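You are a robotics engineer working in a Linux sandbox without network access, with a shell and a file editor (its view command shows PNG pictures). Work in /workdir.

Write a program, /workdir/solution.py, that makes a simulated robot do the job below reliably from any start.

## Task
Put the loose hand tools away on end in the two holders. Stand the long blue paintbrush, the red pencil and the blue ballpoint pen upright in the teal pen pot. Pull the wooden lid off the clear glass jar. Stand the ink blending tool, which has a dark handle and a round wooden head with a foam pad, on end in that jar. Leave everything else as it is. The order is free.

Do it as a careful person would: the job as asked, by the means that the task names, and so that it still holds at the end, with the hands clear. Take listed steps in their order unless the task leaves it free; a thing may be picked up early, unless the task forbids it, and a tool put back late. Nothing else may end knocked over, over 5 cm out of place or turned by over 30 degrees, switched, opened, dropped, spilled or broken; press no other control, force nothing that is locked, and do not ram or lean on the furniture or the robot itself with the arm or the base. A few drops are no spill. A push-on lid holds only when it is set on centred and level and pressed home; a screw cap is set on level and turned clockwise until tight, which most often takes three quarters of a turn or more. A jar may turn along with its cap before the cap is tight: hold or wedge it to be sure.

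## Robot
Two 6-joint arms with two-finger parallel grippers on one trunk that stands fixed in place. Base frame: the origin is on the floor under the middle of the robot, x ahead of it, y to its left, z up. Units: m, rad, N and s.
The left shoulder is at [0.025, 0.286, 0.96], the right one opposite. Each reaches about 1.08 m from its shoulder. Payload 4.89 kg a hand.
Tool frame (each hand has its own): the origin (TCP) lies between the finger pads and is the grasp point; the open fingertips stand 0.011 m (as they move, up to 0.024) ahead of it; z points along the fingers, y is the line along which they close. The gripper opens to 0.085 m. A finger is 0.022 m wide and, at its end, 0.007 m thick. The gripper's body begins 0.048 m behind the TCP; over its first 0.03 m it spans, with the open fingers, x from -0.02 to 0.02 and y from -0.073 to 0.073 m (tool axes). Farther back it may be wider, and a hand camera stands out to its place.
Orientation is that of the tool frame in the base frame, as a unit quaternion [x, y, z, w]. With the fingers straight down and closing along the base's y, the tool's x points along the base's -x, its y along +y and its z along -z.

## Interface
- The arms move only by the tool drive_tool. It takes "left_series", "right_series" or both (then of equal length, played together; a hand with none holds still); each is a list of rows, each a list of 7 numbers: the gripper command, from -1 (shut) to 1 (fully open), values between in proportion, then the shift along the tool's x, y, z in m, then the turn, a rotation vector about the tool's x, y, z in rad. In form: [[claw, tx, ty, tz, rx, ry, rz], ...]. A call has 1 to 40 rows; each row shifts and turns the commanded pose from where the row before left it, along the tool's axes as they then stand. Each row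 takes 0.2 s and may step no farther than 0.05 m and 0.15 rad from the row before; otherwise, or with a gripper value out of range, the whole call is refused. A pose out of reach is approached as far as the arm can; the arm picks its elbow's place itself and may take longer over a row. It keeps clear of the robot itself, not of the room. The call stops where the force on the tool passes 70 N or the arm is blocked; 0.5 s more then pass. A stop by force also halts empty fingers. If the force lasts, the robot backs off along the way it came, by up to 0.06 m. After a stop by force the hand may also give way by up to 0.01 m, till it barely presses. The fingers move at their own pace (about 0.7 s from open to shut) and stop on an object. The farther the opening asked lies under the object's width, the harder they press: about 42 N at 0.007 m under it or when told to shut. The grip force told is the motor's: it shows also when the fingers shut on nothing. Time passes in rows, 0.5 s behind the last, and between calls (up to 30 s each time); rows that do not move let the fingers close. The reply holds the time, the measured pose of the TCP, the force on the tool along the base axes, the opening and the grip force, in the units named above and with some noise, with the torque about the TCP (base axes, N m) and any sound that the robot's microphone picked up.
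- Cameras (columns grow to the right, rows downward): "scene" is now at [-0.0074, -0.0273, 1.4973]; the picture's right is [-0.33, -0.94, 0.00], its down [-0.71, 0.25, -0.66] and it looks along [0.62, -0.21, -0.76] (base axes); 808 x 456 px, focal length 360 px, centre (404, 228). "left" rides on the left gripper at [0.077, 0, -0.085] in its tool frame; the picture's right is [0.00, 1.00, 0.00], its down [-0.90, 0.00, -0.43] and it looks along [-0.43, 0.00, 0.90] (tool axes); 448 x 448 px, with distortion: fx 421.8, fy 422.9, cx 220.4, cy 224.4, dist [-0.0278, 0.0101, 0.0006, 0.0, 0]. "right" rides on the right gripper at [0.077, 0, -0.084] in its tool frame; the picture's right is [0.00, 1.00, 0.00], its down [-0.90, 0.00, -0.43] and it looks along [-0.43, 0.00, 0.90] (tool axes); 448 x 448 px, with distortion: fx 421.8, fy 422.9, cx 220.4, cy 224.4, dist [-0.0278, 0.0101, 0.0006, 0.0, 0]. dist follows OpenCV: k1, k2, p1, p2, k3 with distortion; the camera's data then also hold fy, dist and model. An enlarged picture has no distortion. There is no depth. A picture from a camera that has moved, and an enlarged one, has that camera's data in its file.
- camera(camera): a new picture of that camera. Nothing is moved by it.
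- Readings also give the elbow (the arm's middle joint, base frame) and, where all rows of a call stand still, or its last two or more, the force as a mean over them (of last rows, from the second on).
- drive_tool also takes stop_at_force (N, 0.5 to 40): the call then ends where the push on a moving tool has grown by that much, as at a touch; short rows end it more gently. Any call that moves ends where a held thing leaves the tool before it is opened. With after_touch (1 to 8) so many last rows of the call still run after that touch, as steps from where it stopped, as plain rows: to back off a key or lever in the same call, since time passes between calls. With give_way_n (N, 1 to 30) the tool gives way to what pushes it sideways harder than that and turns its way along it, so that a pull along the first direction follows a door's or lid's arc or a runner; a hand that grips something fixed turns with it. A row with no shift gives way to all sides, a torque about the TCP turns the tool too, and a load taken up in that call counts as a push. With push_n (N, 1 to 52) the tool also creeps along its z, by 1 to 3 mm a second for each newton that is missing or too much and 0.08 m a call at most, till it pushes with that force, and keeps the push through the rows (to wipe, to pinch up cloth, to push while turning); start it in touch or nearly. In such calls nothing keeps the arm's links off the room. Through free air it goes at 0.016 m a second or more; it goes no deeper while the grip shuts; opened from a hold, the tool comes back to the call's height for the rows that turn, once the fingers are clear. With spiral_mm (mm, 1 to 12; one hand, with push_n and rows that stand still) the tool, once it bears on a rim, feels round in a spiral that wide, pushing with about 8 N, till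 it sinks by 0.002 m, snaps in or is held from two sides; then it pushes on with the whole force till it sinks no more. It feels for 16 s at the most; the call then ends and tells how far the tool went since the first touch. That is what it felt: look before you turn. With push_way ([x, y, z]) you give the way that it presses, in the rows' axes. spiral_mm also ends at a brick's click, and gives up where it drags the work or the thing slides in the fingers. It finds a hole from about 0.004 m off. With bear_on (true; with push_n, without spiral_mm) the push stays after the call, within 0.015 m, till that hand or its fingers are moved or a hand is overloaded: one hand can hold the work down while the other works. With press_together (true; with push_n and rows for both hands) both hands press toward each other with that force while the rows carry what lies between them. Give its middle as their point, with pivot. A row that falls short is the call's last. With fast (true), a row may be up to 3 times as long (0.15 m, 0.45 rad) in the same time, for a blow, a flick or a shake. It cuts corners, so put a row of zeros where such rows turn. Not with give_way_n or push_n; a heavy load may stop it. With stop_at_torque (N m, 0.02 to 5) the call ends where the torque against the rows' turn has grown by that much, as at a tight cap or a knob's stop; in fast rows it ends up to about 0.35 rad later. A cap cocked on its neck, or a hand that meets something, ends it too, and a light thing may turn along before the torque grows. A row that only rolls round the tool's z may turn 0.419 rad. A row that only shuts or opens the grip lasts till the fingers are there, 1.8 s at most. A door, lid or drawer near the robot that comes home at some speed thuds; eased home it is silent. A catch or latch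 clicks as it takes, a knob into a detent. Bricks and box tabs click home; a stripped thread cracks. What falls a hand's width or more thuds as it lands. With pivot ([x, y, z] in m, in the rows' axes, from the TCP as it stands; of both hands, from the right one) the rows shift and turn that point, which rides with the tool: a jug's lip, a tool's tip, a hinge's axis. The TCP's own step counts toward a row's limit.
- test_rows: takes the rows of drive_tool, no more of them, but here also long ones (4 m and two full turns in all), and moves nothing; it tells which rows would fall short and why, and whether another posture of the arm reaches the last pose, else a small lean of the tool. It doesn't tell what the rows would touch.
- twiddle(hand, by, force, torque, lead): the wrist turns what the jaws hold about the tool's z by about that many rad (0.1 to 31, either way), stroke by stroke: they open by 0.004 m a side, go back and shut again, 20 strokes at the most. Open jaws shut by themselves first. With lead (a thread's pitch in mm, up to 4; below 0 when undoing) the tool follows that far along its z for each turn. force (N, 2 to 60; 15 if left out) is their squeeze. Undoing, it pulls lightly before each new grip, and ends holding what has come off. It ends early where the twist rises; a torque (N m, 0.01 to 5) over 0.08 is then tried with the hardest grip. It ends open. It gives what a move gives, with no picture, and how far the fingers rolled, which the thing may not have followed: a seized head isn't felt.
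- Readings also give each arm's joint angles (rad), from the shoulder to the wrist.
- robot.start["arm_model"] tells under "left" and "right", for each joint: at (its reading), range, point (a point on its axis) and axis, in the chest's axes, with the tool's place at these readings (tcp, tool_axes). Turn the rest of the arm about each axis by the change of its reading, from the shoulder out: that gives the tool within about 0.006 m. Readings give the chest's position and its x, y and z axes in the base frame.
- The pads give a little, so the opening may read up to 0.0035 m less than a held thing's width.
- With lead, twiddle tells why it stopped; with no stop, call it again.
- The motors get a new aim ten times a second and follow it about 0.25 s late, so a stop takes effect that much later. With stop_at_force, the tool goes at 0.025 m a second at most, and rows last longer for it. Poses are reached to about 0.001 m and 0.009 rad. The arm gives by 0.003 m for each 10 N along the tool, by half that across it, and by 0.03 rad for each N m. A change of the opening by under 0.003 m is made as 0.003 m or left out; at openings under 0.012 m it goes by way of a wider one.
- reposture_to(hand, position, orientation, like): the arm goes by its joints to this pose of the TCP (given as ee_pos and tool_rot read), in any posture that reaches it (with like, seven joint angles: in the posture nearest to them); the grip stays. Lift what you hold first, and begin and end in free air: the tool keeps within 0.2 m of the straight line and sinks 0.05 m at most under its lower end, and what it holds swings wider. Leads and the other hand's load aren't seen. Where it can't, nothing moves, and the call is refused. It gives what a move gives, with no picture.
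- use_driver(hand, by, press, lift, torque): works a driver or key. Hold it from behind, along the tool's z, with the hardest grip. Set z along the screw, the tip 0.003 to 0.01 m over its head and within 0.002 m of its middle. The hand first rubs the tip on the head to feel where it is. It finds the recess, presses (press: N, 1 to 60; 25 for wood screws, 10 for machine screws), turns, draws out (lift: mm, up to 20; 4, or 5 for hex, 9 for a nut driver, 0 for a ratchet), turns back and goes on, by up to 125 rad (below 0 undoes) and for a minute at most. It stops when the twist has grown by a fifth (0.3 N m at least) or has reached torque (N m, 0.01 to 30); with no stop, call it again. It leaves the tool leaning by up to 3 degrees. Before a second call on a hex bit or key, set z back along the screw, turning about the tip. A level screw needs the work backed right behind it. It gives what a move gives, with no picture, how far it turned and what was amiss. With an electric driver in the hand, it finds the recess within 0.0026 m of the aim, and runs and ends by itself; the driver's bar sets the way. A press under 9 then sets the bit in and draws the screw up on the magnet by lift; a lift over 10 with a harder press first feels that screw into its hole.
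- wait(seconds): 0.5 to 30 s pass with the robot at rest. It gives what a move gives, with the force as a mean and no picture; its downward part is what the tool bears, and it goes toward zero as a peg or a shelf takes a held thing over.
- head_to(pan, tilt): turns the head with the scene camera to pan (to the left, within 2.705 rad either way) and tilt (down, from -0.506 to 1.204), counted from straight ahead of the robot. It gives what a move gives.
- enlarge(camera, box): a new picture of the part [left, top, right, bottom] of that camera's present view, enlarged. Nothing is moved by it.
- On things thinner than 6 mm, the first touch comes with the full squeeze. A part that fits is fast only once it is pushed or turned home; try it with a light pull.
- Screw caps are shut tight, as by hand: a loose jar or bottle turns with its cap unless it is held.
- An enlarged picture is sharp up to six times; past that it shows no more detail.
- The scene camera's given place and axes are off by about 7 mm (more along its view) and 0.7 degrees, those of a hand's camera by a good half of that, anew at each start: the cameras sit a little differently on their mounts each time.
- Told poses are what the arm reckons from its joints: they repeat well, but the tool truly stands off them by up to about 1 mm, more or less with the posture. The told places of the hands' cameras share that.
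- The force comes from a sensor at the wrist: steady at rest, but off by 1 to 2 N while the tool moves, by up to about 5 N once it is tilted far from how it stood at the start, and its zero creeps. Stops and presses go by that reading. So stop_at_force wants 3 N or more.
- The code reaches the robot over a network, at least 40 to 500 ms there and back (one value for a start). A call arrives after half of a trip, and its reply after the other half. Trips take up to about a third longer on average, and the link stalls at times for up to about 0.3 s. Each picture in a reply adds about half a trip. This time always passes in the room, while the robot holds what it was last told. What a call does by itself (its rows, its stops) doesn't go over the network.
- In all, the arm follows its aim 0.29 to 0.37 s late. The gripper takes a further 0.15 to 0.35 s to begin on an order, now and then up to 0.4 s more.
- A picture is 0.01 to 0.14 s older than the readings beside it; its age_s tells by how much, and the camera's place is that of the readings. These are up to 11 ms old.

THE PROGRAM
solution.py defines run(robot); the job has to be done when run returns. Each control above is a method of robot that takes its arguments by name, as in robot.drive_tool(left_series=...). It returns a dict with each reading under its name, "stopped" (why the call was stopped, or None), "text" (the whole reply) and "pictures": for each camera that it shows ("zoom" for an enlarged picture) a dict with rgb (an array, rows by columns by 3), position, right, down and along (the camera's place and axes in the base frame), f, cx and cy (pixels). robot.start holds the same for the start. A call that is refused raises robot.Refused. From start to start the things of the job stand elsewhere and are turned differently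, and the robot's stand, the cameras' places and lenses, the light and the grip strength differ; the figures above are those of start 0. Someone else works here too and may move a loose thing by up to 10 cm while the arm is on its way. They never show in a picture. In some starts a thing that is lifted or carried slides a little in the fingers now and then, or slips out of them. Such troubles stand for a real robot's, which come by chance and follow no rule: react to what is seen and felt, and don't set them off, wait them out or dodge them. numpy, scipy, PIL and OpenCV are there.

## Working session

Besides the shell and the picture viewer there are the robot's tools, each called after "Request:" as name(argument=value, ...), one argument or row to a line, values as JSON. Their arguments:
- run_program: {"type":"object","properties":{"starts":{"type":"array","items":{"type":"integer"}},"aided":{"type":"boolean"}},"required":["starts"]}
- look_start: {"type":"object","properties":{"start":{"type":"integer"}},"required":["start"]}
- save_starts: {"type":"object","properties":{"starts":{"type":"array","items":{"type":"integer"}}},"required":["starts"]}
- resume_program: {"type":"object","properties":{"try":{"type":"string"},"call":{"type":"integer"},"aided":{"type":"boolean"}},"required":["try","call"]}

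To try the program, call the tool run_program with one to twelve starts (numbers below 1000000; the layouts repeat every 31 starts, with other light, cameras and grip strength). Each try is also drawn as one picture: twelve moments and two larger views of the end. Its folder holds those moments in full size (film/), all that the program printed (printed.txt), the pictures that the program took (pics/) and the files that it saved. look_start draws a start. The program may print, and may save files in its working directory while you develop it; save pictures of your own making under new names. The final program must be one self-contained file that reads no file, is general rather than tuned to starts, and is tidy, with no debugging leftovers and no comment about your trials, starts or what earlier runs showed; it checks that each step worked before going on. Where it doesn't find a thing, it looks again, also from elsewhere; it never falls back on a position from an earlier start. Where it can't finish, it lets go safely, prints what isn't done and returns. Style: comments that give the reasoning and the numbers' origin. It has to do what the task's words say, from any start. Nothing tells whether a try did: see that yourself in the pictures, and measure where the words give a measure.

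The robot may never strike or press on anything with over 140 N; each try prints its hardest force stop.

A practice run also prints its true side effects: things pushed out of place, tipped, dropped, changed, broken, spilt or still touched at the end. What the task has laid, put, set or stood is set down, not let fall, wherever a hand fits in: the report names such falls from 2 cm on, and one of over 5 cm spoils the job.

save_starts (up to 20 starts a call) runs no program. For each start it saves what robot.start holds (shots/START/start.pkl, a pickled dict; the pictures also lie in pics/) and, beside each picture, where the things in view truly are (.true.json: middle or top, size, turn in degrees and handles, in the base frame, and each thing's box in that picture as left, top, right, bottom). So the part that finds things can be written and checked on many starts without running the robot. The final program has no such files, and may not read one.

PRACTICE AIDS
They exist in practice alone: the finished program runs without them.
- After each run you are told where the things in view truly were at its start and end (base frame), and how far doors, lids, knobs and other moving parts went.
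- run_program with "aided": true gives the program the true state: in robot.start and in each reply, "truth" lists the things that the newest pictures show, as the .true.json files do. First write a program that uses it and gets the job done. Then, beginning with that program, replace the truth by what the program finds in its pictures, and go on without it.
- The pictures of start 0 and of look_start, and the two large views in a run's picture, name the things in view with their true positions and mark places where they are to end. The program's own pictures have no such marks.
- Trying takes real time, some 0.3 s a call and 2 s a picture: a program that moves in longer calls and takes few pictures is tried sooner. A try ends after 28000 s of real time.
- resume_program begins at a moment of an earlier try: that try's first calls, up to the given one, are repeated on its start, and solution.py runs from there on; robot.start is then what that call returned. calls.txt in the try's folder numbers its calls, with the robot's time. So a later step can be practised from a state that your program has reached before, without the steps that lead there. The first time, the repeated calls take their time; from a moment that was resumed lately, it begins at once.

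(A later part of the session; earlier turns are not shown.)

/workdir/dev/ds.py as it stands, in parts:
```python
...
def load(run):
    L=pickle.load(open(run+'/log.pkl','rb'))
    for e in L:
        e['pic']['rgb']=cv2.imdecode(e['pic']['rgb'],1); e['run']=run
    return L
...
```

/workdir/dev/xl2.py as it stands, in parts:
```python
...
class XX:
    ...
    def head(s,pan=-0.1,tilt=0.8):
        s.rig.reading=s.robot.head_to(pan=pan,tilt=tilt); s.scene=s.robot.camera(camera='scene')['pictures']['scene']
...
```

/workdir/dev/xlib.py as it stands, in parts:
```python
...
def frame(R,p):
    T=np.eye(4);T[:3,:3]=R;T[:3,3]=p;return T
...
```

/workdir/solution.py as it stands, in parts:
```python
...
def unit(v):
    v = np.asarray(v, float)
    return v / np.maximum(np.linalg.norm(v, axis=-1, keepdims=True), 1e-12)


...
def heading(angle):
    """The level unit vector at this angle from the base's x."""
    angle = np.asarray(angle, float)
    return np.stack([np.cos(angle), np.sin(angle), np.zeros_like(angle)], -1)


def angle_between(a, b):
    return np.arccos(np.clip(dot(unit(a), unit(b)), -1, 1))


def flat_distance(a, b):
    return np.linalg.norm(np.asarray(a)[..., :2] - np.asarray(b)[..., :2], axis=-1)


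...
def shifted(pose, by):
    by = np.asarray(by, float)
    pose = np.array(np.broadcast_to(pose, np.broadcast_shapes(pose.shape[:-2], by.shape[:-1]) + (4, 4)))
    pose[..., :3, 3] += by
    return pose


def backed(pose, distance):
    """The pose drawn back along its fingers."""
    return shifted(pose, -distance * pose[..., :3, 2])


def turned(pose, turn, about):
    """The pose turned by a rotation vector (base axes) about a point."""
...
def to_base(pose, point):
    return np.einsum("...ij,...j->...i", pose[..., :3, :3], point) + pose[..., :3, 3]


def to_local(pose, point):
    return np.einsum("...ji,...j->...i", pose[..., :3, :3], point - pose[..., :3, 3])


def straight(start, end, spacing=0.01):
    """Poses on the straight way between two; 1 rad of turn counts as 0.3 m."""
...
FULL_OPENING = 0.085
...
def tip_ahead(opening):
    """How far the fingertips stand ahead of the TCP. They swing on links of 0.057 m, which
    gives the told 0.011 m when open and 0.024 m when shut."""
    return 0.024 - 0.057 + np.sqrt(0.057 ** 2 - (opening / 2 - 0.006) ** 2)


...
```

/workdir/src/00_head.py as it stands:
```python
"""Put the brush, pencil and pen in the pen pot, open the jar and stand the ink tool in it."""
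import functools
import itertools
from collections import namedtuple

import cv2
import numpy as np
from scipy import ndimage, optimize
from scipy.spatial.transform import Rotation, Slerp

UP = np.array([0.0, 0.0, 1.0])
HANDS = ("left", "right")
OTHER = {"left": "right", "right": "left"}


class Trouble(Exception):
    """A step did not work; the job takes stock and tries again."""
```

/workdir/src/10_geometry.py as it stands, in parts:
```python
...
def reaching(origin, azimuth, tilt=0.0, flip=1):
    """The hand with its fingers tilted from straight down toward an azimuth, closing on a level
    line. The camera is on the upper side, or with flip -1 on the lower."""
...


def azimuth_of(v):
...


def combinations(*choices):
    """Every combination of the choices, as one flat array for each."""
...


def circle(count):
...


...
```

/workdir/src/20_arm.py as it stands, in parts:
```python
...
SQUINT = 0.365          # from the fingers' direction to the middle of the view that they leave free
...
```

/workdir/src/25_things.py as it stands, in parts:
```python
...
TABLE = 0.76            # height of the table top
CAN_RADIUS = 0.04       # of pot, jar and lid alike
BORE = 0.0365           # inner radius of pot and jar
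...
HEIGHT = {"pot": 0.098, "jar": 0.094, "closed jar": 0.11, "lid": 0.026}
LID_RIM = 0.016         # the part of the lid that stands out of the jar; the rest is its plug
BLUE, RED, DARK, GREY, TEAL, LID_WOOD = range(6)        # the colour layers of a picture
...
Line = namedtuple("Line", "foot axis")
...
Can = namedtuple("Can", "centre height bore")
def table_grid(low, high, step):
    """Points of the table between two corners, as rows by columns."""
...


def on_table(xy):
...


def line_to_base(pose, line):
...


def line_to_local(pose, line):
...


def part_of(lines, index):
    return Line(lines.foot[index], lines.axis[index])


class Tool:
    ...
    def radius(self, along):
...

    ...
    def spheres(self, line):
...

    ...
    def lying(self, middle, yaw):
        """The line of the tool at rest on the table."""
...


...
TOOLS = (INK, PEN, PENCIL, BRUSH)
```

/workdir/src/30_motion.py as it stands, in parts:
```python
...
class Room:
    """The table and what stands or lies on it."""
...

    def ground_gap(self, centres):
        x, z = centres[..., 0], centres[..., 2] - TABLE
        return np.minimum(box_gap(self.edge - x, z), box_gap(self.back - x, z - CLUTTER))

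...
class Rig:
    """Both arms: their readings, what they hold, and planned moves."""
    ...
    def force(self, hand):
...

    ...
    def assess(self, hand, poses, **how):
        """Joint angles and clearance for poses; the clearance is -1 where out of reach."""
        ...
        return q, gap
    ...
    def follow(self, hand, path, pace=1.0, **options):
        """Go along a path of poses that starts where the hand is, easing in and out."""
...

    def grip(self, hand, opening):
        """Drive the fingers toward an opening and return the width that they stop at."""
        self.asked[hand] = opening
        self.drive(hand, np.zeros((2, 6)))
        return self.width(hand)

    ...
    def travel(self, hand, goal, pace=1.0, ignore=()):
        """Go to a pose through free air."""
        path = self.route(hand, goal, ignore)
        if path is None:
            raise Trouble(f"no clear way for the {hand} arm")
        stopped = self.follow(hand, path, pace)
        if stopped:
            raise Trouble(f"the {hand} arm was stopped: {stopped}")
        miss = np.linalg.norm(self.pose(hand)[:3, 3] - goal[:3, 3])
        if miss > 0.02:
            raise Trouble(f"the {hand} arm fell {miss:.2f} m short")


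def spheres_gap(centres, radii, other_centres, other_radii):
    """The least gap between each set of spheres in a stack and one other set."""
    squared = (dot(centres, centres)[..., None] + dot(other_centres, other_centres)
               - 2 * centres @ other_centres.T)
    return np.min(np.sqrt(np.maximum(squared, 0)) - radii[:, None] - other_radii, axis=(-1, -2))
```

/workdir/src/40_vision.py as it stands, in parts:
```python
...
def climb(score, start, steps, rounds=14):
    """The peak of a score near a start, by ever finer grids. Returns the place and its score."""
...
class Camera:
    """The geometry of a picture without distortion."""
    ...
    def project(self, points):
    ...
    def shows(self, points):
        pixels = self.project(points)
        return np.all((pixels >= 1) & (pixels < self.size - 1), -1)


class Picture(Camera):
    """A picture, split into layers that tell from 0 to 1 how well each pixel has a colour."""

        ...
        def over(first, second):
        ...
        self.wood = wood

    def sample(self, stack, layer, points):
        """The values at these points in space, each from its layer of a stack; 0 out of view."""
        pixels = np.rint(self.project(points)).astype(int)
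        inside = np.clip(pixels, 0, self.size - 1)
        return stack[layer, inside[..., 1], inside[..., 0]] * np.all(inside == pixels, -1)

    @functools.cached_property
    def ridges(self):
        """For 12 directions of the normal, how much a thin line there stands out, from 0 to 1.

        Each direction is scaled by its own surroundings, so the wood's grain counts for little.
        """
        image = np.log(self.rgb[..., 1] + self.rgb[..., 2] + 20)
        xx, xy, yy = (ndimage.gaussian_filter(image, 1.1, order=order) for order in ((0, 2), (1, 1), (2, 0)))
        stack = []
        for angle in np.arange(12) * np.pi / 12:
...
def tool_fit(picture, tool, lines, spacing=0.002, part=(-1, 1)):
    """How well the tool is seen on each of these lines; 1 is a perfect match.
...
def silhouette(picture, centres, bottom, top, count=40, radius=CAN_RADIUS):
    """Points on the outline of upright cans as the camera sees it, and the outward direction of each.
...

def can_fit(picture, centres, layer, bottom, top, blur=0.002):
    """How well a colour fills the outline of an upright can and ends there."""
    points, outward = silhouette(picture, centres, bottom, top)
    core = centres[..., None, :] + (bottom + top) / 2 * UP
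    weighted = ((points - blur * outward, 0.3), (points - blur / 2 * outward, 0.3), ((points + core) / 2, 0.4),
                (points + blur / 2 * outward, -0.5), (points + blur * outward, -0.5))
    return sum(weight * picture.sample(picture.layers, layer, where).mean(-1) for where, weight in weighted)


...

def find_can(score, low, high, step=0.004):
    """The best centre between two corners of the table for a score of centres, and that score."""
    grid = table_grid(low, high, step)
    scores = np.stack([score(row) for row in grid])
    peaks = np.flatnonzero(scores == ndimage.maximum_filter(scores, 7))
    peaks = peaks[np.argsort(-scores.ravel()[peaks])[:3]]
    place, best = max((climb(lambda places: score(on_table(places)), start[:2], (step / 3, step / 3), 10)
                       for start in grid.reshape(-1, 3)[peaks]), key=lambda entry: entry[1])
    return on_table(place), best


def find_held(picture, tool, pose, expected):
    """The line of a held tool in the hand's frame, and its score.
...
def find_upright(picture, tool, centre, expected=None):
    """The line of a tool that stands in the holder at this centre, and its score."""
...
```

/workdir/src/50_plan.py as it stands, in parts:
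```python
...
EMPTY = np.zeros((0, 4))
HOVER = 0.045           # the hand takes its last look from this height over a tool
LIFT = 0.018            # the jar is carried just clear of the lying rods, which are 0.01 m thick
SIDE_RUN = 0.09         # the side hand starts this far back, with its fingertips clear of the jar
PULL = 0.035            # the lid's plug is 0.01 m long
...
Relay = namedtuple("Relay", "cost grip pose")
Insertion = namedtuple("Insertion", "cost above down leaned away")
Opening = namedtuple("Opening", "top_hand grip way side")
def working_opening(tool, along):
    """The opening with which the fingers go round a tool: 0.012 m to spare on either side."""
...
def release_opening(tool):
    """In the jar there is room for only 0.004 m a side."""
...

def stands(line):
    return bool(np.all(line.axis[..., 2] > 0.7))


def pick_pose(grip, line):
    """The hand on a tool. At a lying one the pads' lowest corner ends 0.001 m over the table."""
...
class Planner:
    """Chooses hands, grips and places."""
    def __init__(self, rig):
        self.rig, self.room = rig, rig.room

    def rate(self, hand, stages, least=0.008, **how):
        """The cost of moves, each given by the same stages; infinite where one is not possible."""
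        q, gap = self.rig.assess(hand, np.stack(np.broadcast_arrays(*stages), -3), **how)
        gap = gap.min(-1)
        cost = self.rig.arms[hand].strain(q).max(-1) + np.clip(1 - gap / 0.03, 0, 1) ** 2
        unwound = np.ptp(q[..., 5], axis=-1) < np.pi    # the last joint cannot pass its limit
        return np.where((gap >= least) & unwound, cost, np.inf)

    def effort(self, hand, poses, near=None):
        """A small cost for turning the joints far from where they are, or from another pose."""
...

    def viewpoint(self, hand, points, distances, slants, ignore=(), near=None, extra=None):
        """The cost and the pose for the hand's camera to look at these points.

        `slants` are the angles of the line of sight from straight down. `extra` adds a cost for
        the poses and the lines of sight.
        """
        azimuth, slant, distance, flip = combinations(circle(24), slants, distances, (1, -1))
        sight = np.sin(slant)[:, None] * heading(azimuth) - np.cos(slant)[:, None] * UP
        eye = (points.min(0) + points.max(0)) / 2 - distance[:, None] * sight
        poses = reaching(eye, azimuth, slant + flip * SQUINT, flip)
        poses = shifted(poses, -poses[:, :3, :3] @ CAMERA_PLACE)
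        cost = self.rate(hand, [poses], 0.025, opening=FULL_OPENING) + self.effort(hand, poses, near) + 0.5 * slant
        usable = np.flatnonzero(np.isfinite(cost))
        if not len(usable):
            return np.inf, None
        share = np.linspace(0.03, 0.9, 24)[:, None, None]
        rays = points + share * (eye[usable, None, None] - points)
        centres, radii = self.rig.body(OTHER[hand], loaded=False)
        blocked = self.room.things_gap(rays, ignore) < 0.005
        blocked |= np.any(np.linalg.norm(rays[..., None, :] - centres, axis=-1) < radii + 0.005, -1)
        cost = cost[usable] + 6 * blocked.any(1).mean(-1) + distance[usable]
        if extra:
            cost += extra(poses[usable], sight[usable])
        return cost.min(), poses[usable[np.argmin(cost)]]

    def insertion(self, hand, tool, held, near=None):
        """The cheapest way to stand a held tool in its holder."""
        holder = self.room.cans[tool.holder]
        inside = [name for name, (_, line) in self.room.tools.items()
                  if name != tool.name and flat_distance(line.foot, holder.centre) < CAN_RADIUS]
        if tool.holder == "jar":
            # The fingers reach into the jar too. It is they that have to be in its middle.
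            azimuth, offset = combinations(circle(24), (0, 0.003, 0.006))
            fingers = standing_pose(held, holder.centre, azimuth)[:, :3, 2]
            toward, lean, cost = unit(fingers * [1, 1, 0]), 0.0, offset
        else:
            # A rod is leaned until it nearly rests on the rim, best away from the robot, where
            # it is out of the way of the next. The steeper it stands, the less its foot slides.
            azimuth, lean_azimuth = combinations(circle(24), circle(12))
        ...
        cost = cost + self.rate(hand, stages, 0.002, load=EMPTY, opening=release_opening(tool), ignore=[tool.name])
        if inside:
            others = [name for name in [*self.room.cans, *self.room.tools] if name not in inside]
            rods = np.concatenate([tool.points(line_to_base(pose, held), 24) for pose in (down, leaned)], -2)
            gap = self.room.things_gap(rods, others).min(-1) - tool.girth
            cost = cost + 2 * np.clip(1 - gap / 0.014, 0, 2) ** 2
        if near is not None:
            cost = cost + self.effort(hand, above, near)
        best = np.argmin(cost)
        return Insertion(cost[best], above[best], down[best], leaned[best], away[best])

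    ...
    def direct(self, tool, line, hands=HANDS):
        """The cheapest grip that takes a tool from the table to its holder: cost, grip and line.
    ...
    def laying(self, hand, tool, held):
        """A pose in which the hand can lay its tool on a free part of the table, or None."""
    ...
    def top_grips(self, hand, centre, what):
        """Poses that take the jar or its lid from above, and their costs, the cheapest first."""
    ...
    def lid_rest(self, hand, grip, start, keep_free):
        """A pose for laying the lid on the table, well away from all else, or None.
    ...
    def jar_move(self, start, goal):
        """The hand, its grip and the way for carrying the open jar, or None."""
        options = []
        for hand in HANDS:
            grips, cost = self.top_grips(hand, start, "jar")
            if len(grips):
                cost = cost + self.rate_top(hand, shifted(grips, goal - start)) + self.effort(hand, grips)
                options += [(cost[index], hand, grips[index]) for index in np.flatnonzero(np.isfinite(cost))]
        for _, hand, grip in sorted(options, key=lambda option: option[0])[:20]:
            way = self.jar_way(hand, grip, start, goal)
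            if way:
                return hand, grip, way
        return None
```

```bash
cd /workdir && cat dev/lib.py dev/ds.py dev/cover.py dev/x5.py dev/v1.py dev/v2.py dev/v3.py dev/pk.py dev/tile.py; cat dev/x3.py
```

```text
import glob,sys,time
sys.path.insert(0,'/workdir/dev')
exec(''.join(open(f).read() for f in sorted(glob.glob('/workdir/src/*.py'))))
from ds import *
np.set_printoptions(precision=3,suppress=True,linewidth=170)
TN={'art brush':BRUSH,'pencil':PENCIL,'pen':PEN,'ink blending tool':INK}
def true_line(t):
    tool=TN[t['name']]; yaw=np.radians(t['yaw'])+{'pen':np.pi,'ink blending tool':np.pi/2}.get(t['name'],0)
    return tool.lying(np.array(t['centre']),yaw)
import pickle,glob,cv2,numpy as np,sys
sys.path.insert(0,'/workdir/dev')
from tile import tile
def load(run):
    L=pickle.load(open(run+'/log.pkl','rb'))
    for e in L:
        e['pic']['rgb']=cv2.imdecode(e['pic']['rgb'],1); e['run']=run
    return L
def runs(pat): return sorted(glob.glob('/workdir/runs/'+pat))
def bgr(e,text=None):
    im=e['pic']['rgb'][:,:,::-1].copy(); cv2.putText(im,text or e['run'].split('start')[-1]+' '+e['tag'],(4,16),0,0.6,(0,255,255),1); return im
exec(open('/workdir/dev/lib.py').read())
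import json,pickle
def world(s):
    class R: start=pickle.load(open(f'/workdir/shots/{s}/start.pkl','rb'))
    T={}
    for c in ('scene','left','right'):
        for t in json.load(open(f'/workdir/shots/{s}/pics/000_{c}.true.json'))['things']: T[t['name']]=t
    room=Room(); rig=Rig(R,room); rig.reading=dict(R.start)
    room.edge=T['ink blending tool']['centre'][0]-0.185; room.back=room.edge+0.30
    room.cans['pot']=Can(on_table(T['teal pen pot']['centre']),0.098,BORE); room.cans['jar']=Can(on_table(T['glass storage jar']['centre']),0.11,-1)
    for n,tool in TN.items():
        if n in T: room.tools[tool.name]=(tool,true_line(T[n]))
    for h,sd in (('left',1),('right',-1)): put(rig,h,reaching(np.array([0.53,sd*0.49,1.1]),np.pi+sd*0.4))
    return room,rig,Planner(rig)
def put(rig,h,P):
    q=rig.arms[h].inverse(P)[0]; rig.reading[h+'_joint angles']=np.insert(q,2,0); rig.reading[h+'_ee_pos']=P[:3,3]; rig.reading[h+'_tool_rot']=Rotation.from_matrix(P[:3,:3]).as_quat()
def main(s):
    room,rig,pl=world(s); out='%2d'%s; t0=time.time()
    o=pl.opening(); home=room.cans['jar'].centre
    if o is None: out+=' NO OPENING'
    else:
        spot=o.way[-1]; room.cans['jar']=Can(spot,0.094,BORE); P0=rig.pose(OTHER[o.top_hand]); put(rig,OTHER[o.top_hand],o.side)
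        rest=pl.lid_rest(o.top_hand,shifted(o.grip,spot-home),spot,o.way+o.way[-1:]); put(rig,OTHER[o.top_hand],P0)
        out+=' top %s carry %.2f tilt %2.0f'%(o.top_hand[0],flat_distance(spot,home),np.degrees(angle_between(o.grip[:3,2],-UP)))
        if rest is None: out+=' NO REST'
        else: room.cans['lid']=Can(on_table(rest[:3,3]),0.026,-1); out+=' lid %.2f'%flat_distance(rest[:3,3],spot)
        if len(o.way)>1 and pl.jar_move(spot,home) is None: out+=' NO RETURN'
    room.cans['jar']=Can(home,0.094,BORE); out+=' %.0fs'%(time.time()-t0)
    for tool in TOOLS:
        if tool.name not in room.tools: continue
        t0=time.time(); line=room.tools[tool.name][1]; c,g,l=pl.direct(tool,line); out+=' |%s %.1f'%(tool.name[:4],c)
        if c>2.2:
            rl=pl.relay(tool,line); out+=' relay %.1f'%rl.cost
            if rl.cost+0.7<c:
                l2=line_to_base(rl.pose,line_to_local(pick_pose(rl.grip,line),line))
                room.tools[tool.name]=(tool,l2); c,g,l=pl.direct(tool,l2); out+=' %s t%.1f%s>%.1f'%(rl.grip.hand[0],rl.grip.tilt,'-'*(rl.grip.flip<0),c)
        if g is None: out+=' FAIL'; continue
        held=line_to_local(pick_pose(g,l),l); ins=pl.insertion(g.hand,g.tool,held)
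        gap=rig.assess(g.hand,ins.down[None],opening=release_opening(tool),ignore=[tool.name])[1][0]
        out+=' %s%s t%.1f%s g%.0f %.0fs'%(g.hand[0],'R'*(g.tool is not tool),g.tilt,'-'*(g.flip<0),gap*1000,time.time()-t0)
        room.tools[tool.name]=(g.tool,line_to_base(ins.leaned,held))
    return out
if __name__=='__main__':
    import multiprocessing as mp
    with mp.Pool(2) as p:
        for o in p.imap(main,[int(a) for a in sys.argv[1:]] or range(31)): print(o,flush=True)
def run(robot):
    x=XX(robot); rig=x.rig
    log=[]
    def keep(tag,r):
        x.note(r)
        p=dict(list(r['pictures'].values())[0]); p['rgb']=cv2.imencode('.png',p['rgb'])[1]
        log.append(dict(tag=tag,pic=p,truth=dict(x.T),reading={k:v for k,v in rig.reading.items() if k not in('pictures','text','arm_model','truth')}))
    x.park('left');x.park('right')
    rig.reading=robot.head_to(pan=-0.1,tilt=0.8)
    keep('scene',robot.camera(camera='scene'))
    for k,u in enumerate((130,390)):
        keep('tile%d'%k,robot.enlarge(camera='scene',box=[u,140,u+283,300]))
    before={n:x.c(n) for n in x.T}
    for n in ('ink blending tool','art brush','pencil','teal pen pot','lid','pen'):
        if n not in x.T: print('no truth',n); continue
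        c=x.c(n); h='left' if c[1]>0 else 'right'
        top=c[2]+0.05*(n=='teal pen pot')+0.012*(n=='lid')
        if n=='lid': views=[(0.0,0.13),(1.5,0.06),(1.5-np.pi,0.06)]
        elif n=='teal pen pot': views=[(0.0,0.13)]
        else: views=[(0.0,0.19)]
        for yaw,hh in views:
            base=rig.arms[h].base; az=np.arctan2(c[1]-base[1],c[0]-base[0])
            P=downward(np.array([c[0],c[1],top+hh]),az+yaw)
            try: rig.travel(h,P)
            except Trouble as e: print(n,e); continue
            keep(n,robot.camera(camera=h))
            for m in before:
                if np.linalg.norm(x.c(m)-before[m])>0.003: print('MOVED',m,before[m],x.c(m),'at',n,rig.reading['clock']); before[m]=x.c(m)
        if n=='pencil' or n=='teal pen pot': x.park(h)
    pickle.dump(log,open('log.pkl','wb'))
exec(open('/workdir/dev/lib.py').read())
for r in runs('009*'):
    L=load(r); out=r[-3:]
    tiles=[Picture(e['pic']) for e in L if e['tag'].startswith('tile')]
    T=L[-1]['truth']; edge=T['ink blending tool']['centre'][0]-0.185
    t0=time.time()
    for n,tool in TN.items():
        tl=true_line(T[n])
        res=[find_lying(p,tool,(edge,-0.78),(edge+0.45,0.55)) for p in tiles]
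        res.sort(key=lambda e:-e[1]); line,s=res[0]
        d=(tool.middle(line)-tool.middle(tl))*1000
        out+=' |%s %.2f(%.2f) %3.0f %3.0f %3.0f'%(tool.name[:6],s,res[1][1],d[0],d[1],np.degrees(angle_between(line.axis,tl.axis)))
        p=Picture([e for e in L if e['tag']==n][0]['pic']); c=tool.middle(tl)
        line,s=find_lying(p,tool,c-0.15,c+0.15)
        d=(tool.middle(line)-tool.middle(tl))*1000
        out+=' /%.2f %4.1f %4.1f %3.0f'%(s,d[0],d[1],np.degrees(angle_between(line.axis,tl.axis)))
    print(out,'%.1f'%(time.time()-t0))
exec(open('/workdir/dev/lib.py').read())
ims=[]
for r in runs('009*'):
    L=load(r); out=r[-3:]
    tiles=[Picture(e['pic']) for e in L if e['tag'].startswith('tile')]
    T=L[-1]['truth']; edge=T['ink blending tool']['centre'][0]-0.185
    lo,hi=(edge,-0.7),(edge+0.4,0.4)
    t0=time.time()
    fits={'teal pen pot':lambda p,c,b:can_fit(p,c,TEAL,0,0.098,b),'lid':lambda p,c,b:can_fit(p,c,LID_WOOD,0.094,0.11,b),'glass storage jar':lambda p,c,b:glass_fit(p,c)}
    for n,f in fits.items():
        c=np.array(T[n]['centre'])
        res=[find_can(lambda cs:f(p,cs,0.004),lo,hi,0.005) for p in tiles]; res.sort(key=lambda e:-e[1])
        d=(res[0][0]-c)*1000
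        out+=' |%s %.2f(%.2f) %3.0f %3.0f'%(n[:5],res[0][1],res[1][1],d[0],d[1])
        for e in L:
            if e['tag']==n:
                p=Picture(e['pic']); q,s=find_can(lambda cs:f(p,cs,0.002),c-0.06,c+0.06); d=(q-c)*1000
                out+=' /%.2f %4.1f %4.1f'%(s,d[0],d[1])
    print(out,'%.1f'%(time.time()-t0))
    if r[-3:] in ('105','112','104'):
        p=tiles[0]; u,v=p.project(np.array(T['ink blending tool']['centre'])).astype(int)
        crop=lambda a:cv2.resize(a[v-45:v+45,u-45:u+45],None,fx=2.5,fy=2.5)
        ims+=[crop(p.rgb[...,::-1]).astype('uint8'),crop((255*np.moveaxis(p.layers[[BLUE,GREY,DARK]],0,-1)).astype('uint8'))]
tile(ims,'/workdir/view/a.png',6,1)
exec(open('/workdir/dev/lib.py').read())
def report(p,c,pot,lo,hi):
    def sc(cs): return glass_fit(p,cs)*(flat_distance(cs,pot)>0.075)
    q,s=find_can(sc,lo,hi,0.004)
    q2,s2=find_can(lambda cs:sc(cs)*(flat_distance(cs,q)>0.03),lo,hi,0.004)
    return '%.2f %s second %.2f %s'%(s,((q-c)*1000)[:2].round(1),s2,((q2-c)*1000)[:2].round(0))
for n in ('z3','z4','open0','open1','open2','sideopen2'):
    r=pickle.load(open(f'runs/005_start0/{n}.pkl','rb'))[0]; p=Picture(list(r['pictures'].values())[0])
    c=np.array([0.718,-0.233,0.76]) if n=='z4' else np.array([0.66,-0.17,0.76]); t0=time.time()
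    print(n,report(p,c,np.array([0.813,-0.047]),c-0.15,c+0.15),time.time()-t0)
ims=[]
for r in runs('009*'):
    L=load(r); T=L[-1]['truth']; c=np.array(T['lid']['centre']); edge=T['ink blending tool']['centre'][0]-0.185
    p=Picture(L[2]['pic'])
    g=table_grid((0.45,-0.5),(1.1,-0.15),0.002)
    lum=np.median(p.sample(p.light[None],0,g),1); wood=np.mean(p.sample(p.wood[None],0,g),1)
    i=int((edge-0.45)/0.002)
    print(r[-3:],report(p,c,np.array(T['teal pen pot']['centre']),c-0.15,c+0.15),(lum[i-20:i+10:2]*100).astype(int),'back',(0.45+0.002*(i+20+np.argmax(wood[i+20:]<0.5))-edge).round(3))
import sys,pickle,cv2,os
sys.path.insert(0,'/workdir/dev')
from tile import tile
def load(f):
    r=pickle.load(open(f,'rb'))
    r=r[0] if isinstance(r,tuple) else r
    p=list(r['pictures'].values())[0]
    im=p['rgb'][:,:,::-1].copy(); cv2.putText(im,os.path.basename(f)[:-4],(4,14),0,0.5,(0,255,255),1)
    return im
if __name__=='__main__':
    tile([load(sys.argv[4]+'/'+n+'.pkl') for n in sys.argv[5:]],sys.argv[1],int(sys.argv[2]),float(sys.argv[3]))
import sys,cv2,numpy as np,os
def tile(files,out,cols=4,scale=1.0):
    ims=[]
    for f in files:
        im=cv2.imread(f) if isinstance(f,str) else f.copy()
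        if scale!=1: im=cv2.resize(im,None,fx=scale,fy=scale,interpolation=cv2.INTER_AREA if scale<1 else cv2.INTER_CUBIC)
        if isinstance(f,str): cv2.putText(im,os.path.basename(f)[:-4],(4,14),0,0.45,(0,255,255),1)
        ims.append(im)
    h=max(i.shape[0] for i in ims);w=max(i.shape[1] for i in ims)
    rows=(len(ims)+cols-1)//cols
    M=np.zeros((rows*h,cols*w,3),np.uint8)
    for k,i in enumerate(ims): M[k//cols*h:k//cols*h+i.shape[0],k%cols*w:k%cols*w+i.shape[1]]=i
    cv2.imwrite(out,M)
if __name__=='__main__':
    tile(sys.argv[4:],sys.argv[1],int(sys.argv[2]),float(sys.argv[3]))
def pick_pose(point,a,t,flip,w):
    z=-np.cos(t)*UP-np.sin(t)*a; y=flip*np.cross(UP,a)
    low=np.cos(t)*a-np.sin(t)*UP
    corner=np.array([point[0],point[1],TABLE+0.001])
    if t==0: return make_pose(corner-tip_ahead(w)*z,y,z)
    h=point[2]-TABLE-0.001
    # contact point lies u behind the tip and v from the low edge
    u=v=h/(np.cos(t)+np.sin(t))
    return make_pose(point+u*z+v*low-tip_ahead(w)*z-0.011*low,y,z)
def stand(P,foot_l,ax_l,foot,alpha):
    # pose with local axis ax_l up, closing direction at alpha
    y=heading(alpha); yl=np.array([0,1.,0])
    A=np.stack([np.cross(y,UP),y,UP],-1); B=np.stack([np.cross(yl,ax_l),yl,ax_l],-1)
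    R=A@B.T
    return make_pose(foot-R@foot_l,R[:,1],R[:,2])
def run(robot):
    x=XX(robot); rig=x.rig
    x.park('left');x.park('right');x.head()
    pot=x.c('teal pen pot'); pot[2]=TABLE
    for name,h,L,g,sg,t,lean_az in (('pen','right',0.142,0.122,-1,0.35,0.0),('pencil','left',0.172,0.152,1,0.7,0.9),('art brush','left',0.225,0.18,1,0,-0.9)):
        c=x.c(name); a=sg*heading(np.radians(x.T[name]['yaw'])); foot=c-a*L/2
        best=None
        for flip in (1,-1):
            P=pick_pose(foot+g*a,a,t,flip,0.01)
            q,gap=rig.assess(h,P[None],opening=0.03,low=True)
            if gap[0]<0.005: continue
            fl=to_local(P,foot); al=P[:3,:3].T@a
            for alpha in np.radians(np.arange(0,360,15)):
                S=stand(P,fl,al,pot+0.004*UP,alpha); Ln=turned(S,0.3*np.cross(UP,heading(lean_az)),pot+0.004*UP)
                q,gp=rig.assess(h,np.array([S,shifted(S,0.12*UP),Ln,backed(Ln,0.05)]),opening=0.01)
                cost=rig.arms[h].strain(q).max()-20*min(gp.min(),0.03)
                if gp.min()>0.002 and (best is None or cost<best[0]): best=(cost,P,S,Ln,fl,al,gp,alpha)
        cost,P,S,Ln,fl,al,gp,alpha=best; print(name,cost,gp,fl,al,alpha)
        rig.asked[h]=0.03
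        rig.travel(h,shifted(P,0.05*UP)); x.cam(h,name[-3:]+'hover')
        rig.line(h,shifted(P,0.006*UP),0.3,stop_at_force=6)
        print(rig.line(h,shifted(P,-0.005*UP),0.025,stop_at_force=5)); x.say(h,'touch'); print('   below plan',rig.pose(h)[2,3]-P[2,3])
        rig.line(h,P,0.1); x.say(h,'at')
        rig.grip(h,0); x.say(h,'grip')
        rig.load[h]=np.array([[*(fl+s*al),0.006] for s in np.linspace(0,L,12)])
        rig.line(h,shifted(P,0.04*UP),0.4); x.cam(h,name[-3:]+'held')
        rig.travel(h,shifted(S,0.12*UP),0.7); x.say(h,'above'); x.cam(h,name[-3:]+'above')
        x.zoom(pot+0.18*UP,name[-3:]+'z0',0.2,[name]); print('   expect',to_base(rig.pose(h),fl+al*L/2))
        rig.load[h]=np.zeros((0,4))
        rig.line(h,shifted(S,0.01*UP),0.4,stop_at_force=5)
        print(rig.line(h,shifted(S,-0.006*UP),0.025,stop_at_force=4)); x.say(h,'floor'); print('   below plan',rig.pose(h)[2,3]-S[2,3])
        S=shifted(rig.pose(h),0.001*UP)
        Ln=turned(S,0.3*np.cross(UP,heading(lean_az)),to_base(S,fl))
        print(rig.line(h,Ln,0.3,stop_at_force=5)); x.say(h,'lean')
        rig.grip(h,0.035); x.say(h,'open')
        rig.line(h,shifted(backed(Ln,0.06),0.01*UP),0.4); x.cam(h,name[-3:]+'after')
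        rig.line(h,shifted(rig.pose(h),0.12*UP),0.6); x.room.cans['pot']=(pot,0.07,L)
        x.park(h); x.room.cans['pot']=(pot,0.04,0.098)
        x.zoom(pot+0.1*UP,name[-3:]+'z1',0.14,['pen','pencil','art brush'])
    x.room.cans['pot']=(pot,0.1,0.23)
    # ink tool: turn it, lay it down, take it by the bulb
    n='ink blending tool'; h='left'; c=x.c(n); a=np.array([1.,0,0])
    P=downward(np.array([c[0]-0.021,c[1],TABLE+0.005+tip_ahead(0.032)]),0)
    rig.asked[h]=0.055; rig.travel(h,shifted(P,0.06*UP)); rig.line(h,P,0.3); rig.grip(h,0); x.say(h,'head')
    rig.line(h,shifted(P,0.04*UP),0.4); x.cam(h,'inkheld')
    yaw=np.radians(-120)
    Q=downward(np.array([0.68,0.27,P[2,3]]),yaw)
    rig.travel(h,shifted(Q,0.03*UP),0.7); rig.line(h,shifted(Q,0.0005*UP),0.2); x.say(h,'laid'); rig.grip(h,0.055); rig.line(h,shifted(Q,0.06*UP),0.4)
    x.cam(h,'inklaid'); print(x.T[n])
    c=x.c(n); a=heading(yaw); bulb=c+0.0295*a; bulb[2]=TABLE+0.0105
    for flip in (1,-1):
        P=pick_pose(bulb,a,np.radians(60),flip,0.021); q,gap=rig.assess(h,P[None],opening=0.04,low=True); print(q,gap)
        if gap[0]>0: break
    rig.asked[h]=0.04; rig.travel(h,shifted(P,0.05*UP)); x.cam(h,'inkhover'); print(rig.line(h,P,0.3,stop_at_force=5)); rig.grip(h,0); x.say(h,'bulb')
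    ax=np.cos(0.087)*a-np.sin(0.087)*UP; foot=bulb-0.069*ax; fl=to_local(P,foot); al=P[:3,:3].T@ax
    rig.line(h,shifted(P,0.06*UP),0.4); x.cam(h,'inkheld2'); print(x.T[n])
    spot=np.array([0.66,0.2,TABLE])
    for alpha in np.radians(np.arange(0,360,15)+90):
        S=stand(P,fl,al,spot,alpha)
        if rig.assess(h,S[None],opening=0.02)[1][0]>0.01: break
    rig.travel(h,shifted(S,0.05*UP),0.7); x.cam(h,'inkabove'); x.zoom(spot+0.1*UP,'inkz',0.12,[n]);print('   expect',to_base(rig.pose(h),fl+al*0.0395))
    rig.line(h,shifted(S,0.008*UP),0.3); print(rig.line(h,shifted(S,-0.008*UP),0.025,stop_at_force=4)); x.say(h,'floor'); print('   below plan',rig.pose(h)[2,3]-S[2,3])
    rig.grip(h,0.03); rig.line(h,shifted(S,0.07*UP),0.3); x.cam(h,'inkafter'); print(x.T[n])
```

View /workdir/start0/pics/000_scene.png

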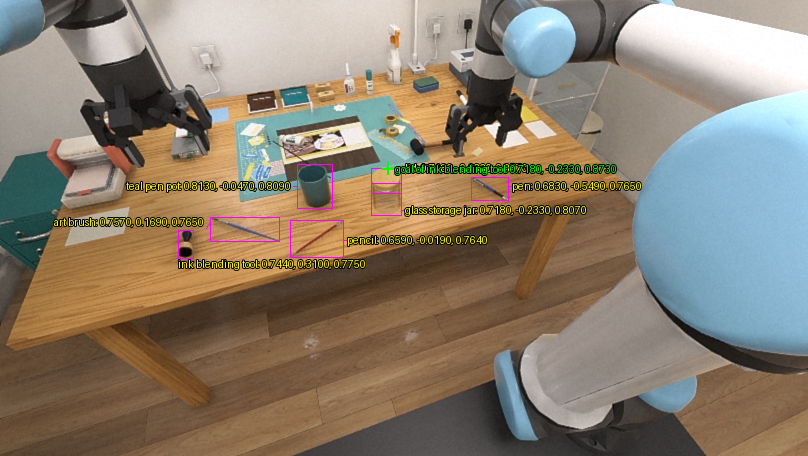

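```bash
cd /workdir && python - <<'EOF'
import re
def sub(f,a,b):
    s=open(f).read(); assert s.count(a)==1,(f,a,s.count(a)); open(f,'w').write(s.replace(a,b))
sub('src/00_head.py','from collections import namedtuple','from collections import Counter, namedtuple')
sub('src/00_head.py','from scipy import ndimage, optimize','from scipy import ndimage')

# vision: erase, resolution-based blur, standing search
sub('src/40_vision.py','''    @functools.cached_property
    def ridges(self):''','''    def erase(self, tool, line):
        """Take a tool's colour out of the picture, so that no other tool is found there."""
        ends = tool.points(line, 2)
        width = (2 * tool.girth + 0.005) / self.pixel_size(ends[1])
        first, last = np.clip(self.project(ends), -9999, 9999).astype(int).tolist()
        cv2.line(self.layers[tool.colour], first, last, 0, int(np.clip(width, 1, 200)))

    @functools.cached_property
    def ridges(self):''')
sub('src/40_vision.py','''        return np.all((pixels >= 1) & (pixels < self.size - 1), -1)
''','''        return np.all((pixels >= 1) & (pixels < self.size - 1), -1)

    def pixel_size(self, points):
        return np.linalg.norm(points - self.position, axis=-1) / self.f
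''')
sub('src/40_vision.py','''def can_fit(picture, centres, layer, bottom, top, blur=0.002):
    """How well a colour fills the outline of an upright can and ends there."""
    points, outward = silhouette(picture, centres, bottom, top)
    core = centres[..., None, :] + (bottom + top) / 2 * UP
''','''def can_fit(picture, centres, layer, bottom, top, radius=CAN_RADIUS):
    """How well a colour fills the outline of an upright can and ends there."""
    points, outward = silhouette(picture, centres, bottom, top, radius=radius)
    core = centres[..., None, :] + (bottom + top) / 2 * UP
    blur = 4 * picture.pixel_size(core)[..., None]          # an edge is about four pixels wide
''')
sub('src/40_vision.py','''def find_can(score, low, high, step=0.004):
    """The best centre between two corners of the table for a score of centres, and that score."""
    grid = table_grid(low, high, step)
    scores = np.stack([score(row) for row in grid])
    peaks = np.flatnonzero(scores == ndimage.maximum_filter(scores, 7))
    peaks = peaks[np.argsort(-scores.ravel()[peaks])[:3]]
    place, best = max((climb(lambda places: score(on_table(places)), start[:2], (step / 3, step / 3), 10)
                       for start in grid.reshape(-1, 3)[peaks]), key=lambda entry: entry[1])
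    return on_table(place), best
''','''def find_centre(picture, fit, low, high, step=0.004):
    """The point between two corners of the table at which a fit is best, and its score."""
    grid = table_grid(low, high, step)
    scores = np.zeros(grid.shape[:2])
    for row, centres, seen in zip(scores, grid, picture.shows(grid + 0.05 * UP)):
        row[seen] = fit(picture, centres[seen])
    peaks = np.flatnonzero(scores == ndimage.maximum_filter(scores, 7))
    peaks = peaks[np.argsort(-scores.ravel()[peaks])[:3]]
    place, best = max((climb(lambda places: fit(picture, on_table(places)), start[:2], (step / 3, step / 3), 10)
                       for start in grid.reshape(-1, 3)[peaks]), key=lambda entry: entry[1])
    return on_table(place), best


def find_standing(picture, tool, low, high):
    """The best line for a tool that stands on the table between two corners, and its score."""
    foot, best = find_centre(picture, lambda picture, feet: tool_fit(picture, tool, Line(feet, UP), 0.004), low, high)
    return Line(foot, UP), best


def find_again(picture, tool, line):
    """The line of a tool that is expected on this one, from a view of part of it, and its score."""
    if stands(line):
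        return find_standing(picture, tool, line.foot - 0.012, line.foot + 0.012)
    middle, yaw = tool.middle(line), azimuth_of(line.axis)

    def lines(places):
        return tool.lying(middle + places[..., :1] * heading(yaw + np.pi / 2), yaw + places[..., 1])

    places = np.stack(combinations(np.arange(-0.012, 0.0121, 0.002), np.arange(-0.09, 0.1, 0.03)), -1)
    start = places[np.argmax(tool_fit(picture, tool, lines(places)))]
    place, best = climb(lambda places: tool_fit(picture, tool, lines(places)), start, (0.001, 0.01), 8)
    return lines(place), best
''')
sub('src/50_plan.py','''def stands(line):
    return bool(np.all(line.axis[..., 2] > 0.7))


''','')
sub('src/25_things.py','''def part_of(lines, index):''','''def stands(line):
    return bool(np.all(line.axis[..., 2] > 0.7))


def part_of(lines, index):''')

# room / rig
sub('src/30_motion.py','''    def ground_gap(self, centres):''','''    def inside(self, holder):
        """The names of the tools that stand in a holder."""
        return [name for name, (tool, line) in self.tools.items() if tool.holder == holder and holder in self.cans
                and stands(line) and flat_distance(line.foot, self.cans[holder].centre) < CAN_RADIUS]

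    def put_can(self, name, centre, closed=False):
        """Enter a can's place. What stands in it has moved with it."""
        for inside in self.inside(name):
            tool, line = self.tools[inside]
            self.tools[inside] = tool, Line(line.foot + on_table(centre) - self.cans[name].centre, line.axis)
        solid = closed or name == "lid"
        self.cans[name] = Can(on_table(centre), HEIGHT["closed jar" if closed else name], -1 if solid else BORE)

    def jar_is_open(self):
        return "jar" in self.cans and self.cans["jar"].bore > 0

    def ground_gap(self, centres):''')
sub('src/50_plan.py','''        inside = [name for name, (_, line) in self.room.tools.items()
                  if name != tool.name and flat_distance(line.foot, holder.centre) < CAN_RADIUS]
''','''        inside = self.room.inside(tool.holder)
''')
sub('src/30_motion.py','''    def grip(self, hand, opening):''','''    def glide(self, hand, goal, pace=0.3):
        """Go straight to a pose where nothing should be in the way."""
        stopped = self.line(hand, goal, pace)
        if stopped:
            raise Trouble(f"the {hand} arm was stopped: {stopped}")

    def feel(self, hand, goal, last):
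        """Go straight toward a pose, creeping over the last stretch. Tells if a touch stopped it.

        The force reading is 2 N off in motion, so 5 N is the least that is surely a touch. A
        stop comes 0.35 s late, which at this creep is 0.002 m.
        """
        way = goal[:3, 3] - self.pose(hand)[:3, 3]
        if np.linalg.norm(way) > last + 0.003 and self.line(hand, shifted(goal, -last * unit(way)), 0.12,
                                                            stop_at_force=7):
            return True
        return bool(self.line(hand, goal, 0.025, stop_at_force=5))

    def grip(self, hand, opening):''')
sub('src/30_motion.py','''            raise Trouble(f"the {hand} arm fell {miss:.2f} m short")
''','''            raise Trouble(f"the {hand} arm fell {miss:.2f} m short")

    def park(self, hand):
        """Go to the side, where the arm is out of the head's view and the other arm's way."""
        side = self.arms[hand].side
        goal = reaching(np.array([0.53, side * 0.49, 1.1]), np.pi + side * 0.4)
        if np.abs(self.pose(hand) - goal).max() > 0.04:
            self.travel(hand, goal)

    def draw_clear(self, hand):
        """Go a short straight way, up or back along the fingers, whichever keeps clearest."""
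        start = self.pose(hand)
        goals = [shifted(backed(start, back), up * UP) for back, up in ((0, 0.07), (0.08, 0), (0.06, 0.04), (0, 0))]
        gaps = [np.minimum(self.assess(hand, straight(start, goal))[1], 0.03) for goal in goals]
        self.line(hand, goals[np.argmax([gap.min() + gap.mean() for gap in gaps])], 0.2)
''')
sub('src/50_plan.py','''        self.rig, self.room = rig, rig.room
''','''        self.rig, self.room = rig, rig.room
        self.whim = 0.0         # chance in the costs, so that a step that failed is tried another way
''')
sub('src/50_plan.py','''        unwound = np.ptp''','''        cost = cost + self.whim * self.rig.random.random(gap.shape)
        unwound = np.ptp''')
EOF
cat > src/60_eyes.py <<'EOF'
# ---------------------------------------------------------------------------------------------
# Looking. The head surveys the table; the hands' cameras measure what is about to be touched.
# ---------------------------------------------------------------------------------------------

# How each can is seen, and the least score that counts. The thresholds, here and for the tools,
# lie midway between the fits of the real things and the best fits anywhere else on the table.
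CAN_FITS = {
    "pot": (lambda picture, centres: can_fit(picture, centres, TEAL, 0, HEIGHT["pot"]), 0.42),
    "closed jar": (lambda picture, centres: can_fit(picture, centres, LID_WOOD, HEIGHT["jar"],
                                                    HEIGHT["closed jar"]), 0.48),
    "lid": (lambda picture, centres: can_fit(picture, centres, LID_WOOD, HEIGHT["lid"] - LID_RIM,
                                             HEIGHT["lid"]), 0.45),
    "jar": (glass_fit, 0.36)}
LEAST_TOOL_FIT = 0.55
LEAST_PART_FIT = 0.4        # for a tool that is partly hidden, by the fingers or by its holder

TABLE_MIDDLE, TABLE_REACH = np.array([0.8, -0.12, TABLE]), np.array([0.3, 0.68, 0])
TOOL_NAMED = {tool.name: tool for tool in TOOLS}


def corners(centre, reach, height):
    return centre + np.array(list(itertools.product((-reach, reach), (-reach, reach), (0, height))))


class Eyes:
    """Takes the pictures and keeps the room up to date."""

    def __init__(self, rig, planner):
        self.rig, self.planner, self.robot, self.room = rig, planner, rig.robot, rig.room
        self.mount = {}                 # the measured error in each hand camera's place (tool frame)
        self.head = None                # the scene camera's geometry
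        self.head_shift = None          # the measured error in its place
        self.lid_pulled = False         # until then, the jar is found by its lid

    def snap(self, hand):
        shift = self.rig.pose(hand)[:3, :3] @ self.mount.get(hand, np.zeros(3))
        return Picture(self.robot.camera(camera=hand)["pictures"][hand], shift)

    def zoom(self, points):
        """An enlarged picture from the head that shows these points."""
        if self.head is None:
            self.rig.reading = self.robot.head_to(pan=-0.1, tilt=0.8)
            self.head = Camera(self.robot.camera(camera="scene")["pictures"]["scene"])
        pixels, size = self.head.project(points), self.head.size
        half = size / 2 * np.clip(np.max(np.ptp(pixels, axis=0) / size), 1 / 6, 1)
        middle = np.clip((pixels.min(0) + pixels.max(0)) / 2, half, size - half)
        box = [int(value) for value in (*(middle - half), *(middle + half))]
        data = self.robot.enlarge(camera="scene", box=box)["pictures"]["zoom"]
        return Picture(data, 0.0 if self.head_shift is None else self.head_shift)

    # ----- Reading pictures

    def fit_can(self, pictures, kind, near, reach):
        """The centre of a can within reach of a point, or None."""
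        fit, least = CAN_FITS[kind]
        # The outlines of pot and lid would pass for that of the glass.
        taken = [can.centre for name, can in self.room.cans.items() if kind == "jar" and name != "jar"]

        def score(picture, centres):
            return fit(picture, centres) * np.prod([flat_distance(centres, other) > 0.075 for other in taken], 0)

        centre, best = max((find_centre(picture, score, near - reach, near + reach) for picture in pictures),
                           key=lambda entry: entry[1])
        return centre if best >= least else None

    def spot_can(self, pictures, name, near, reach):
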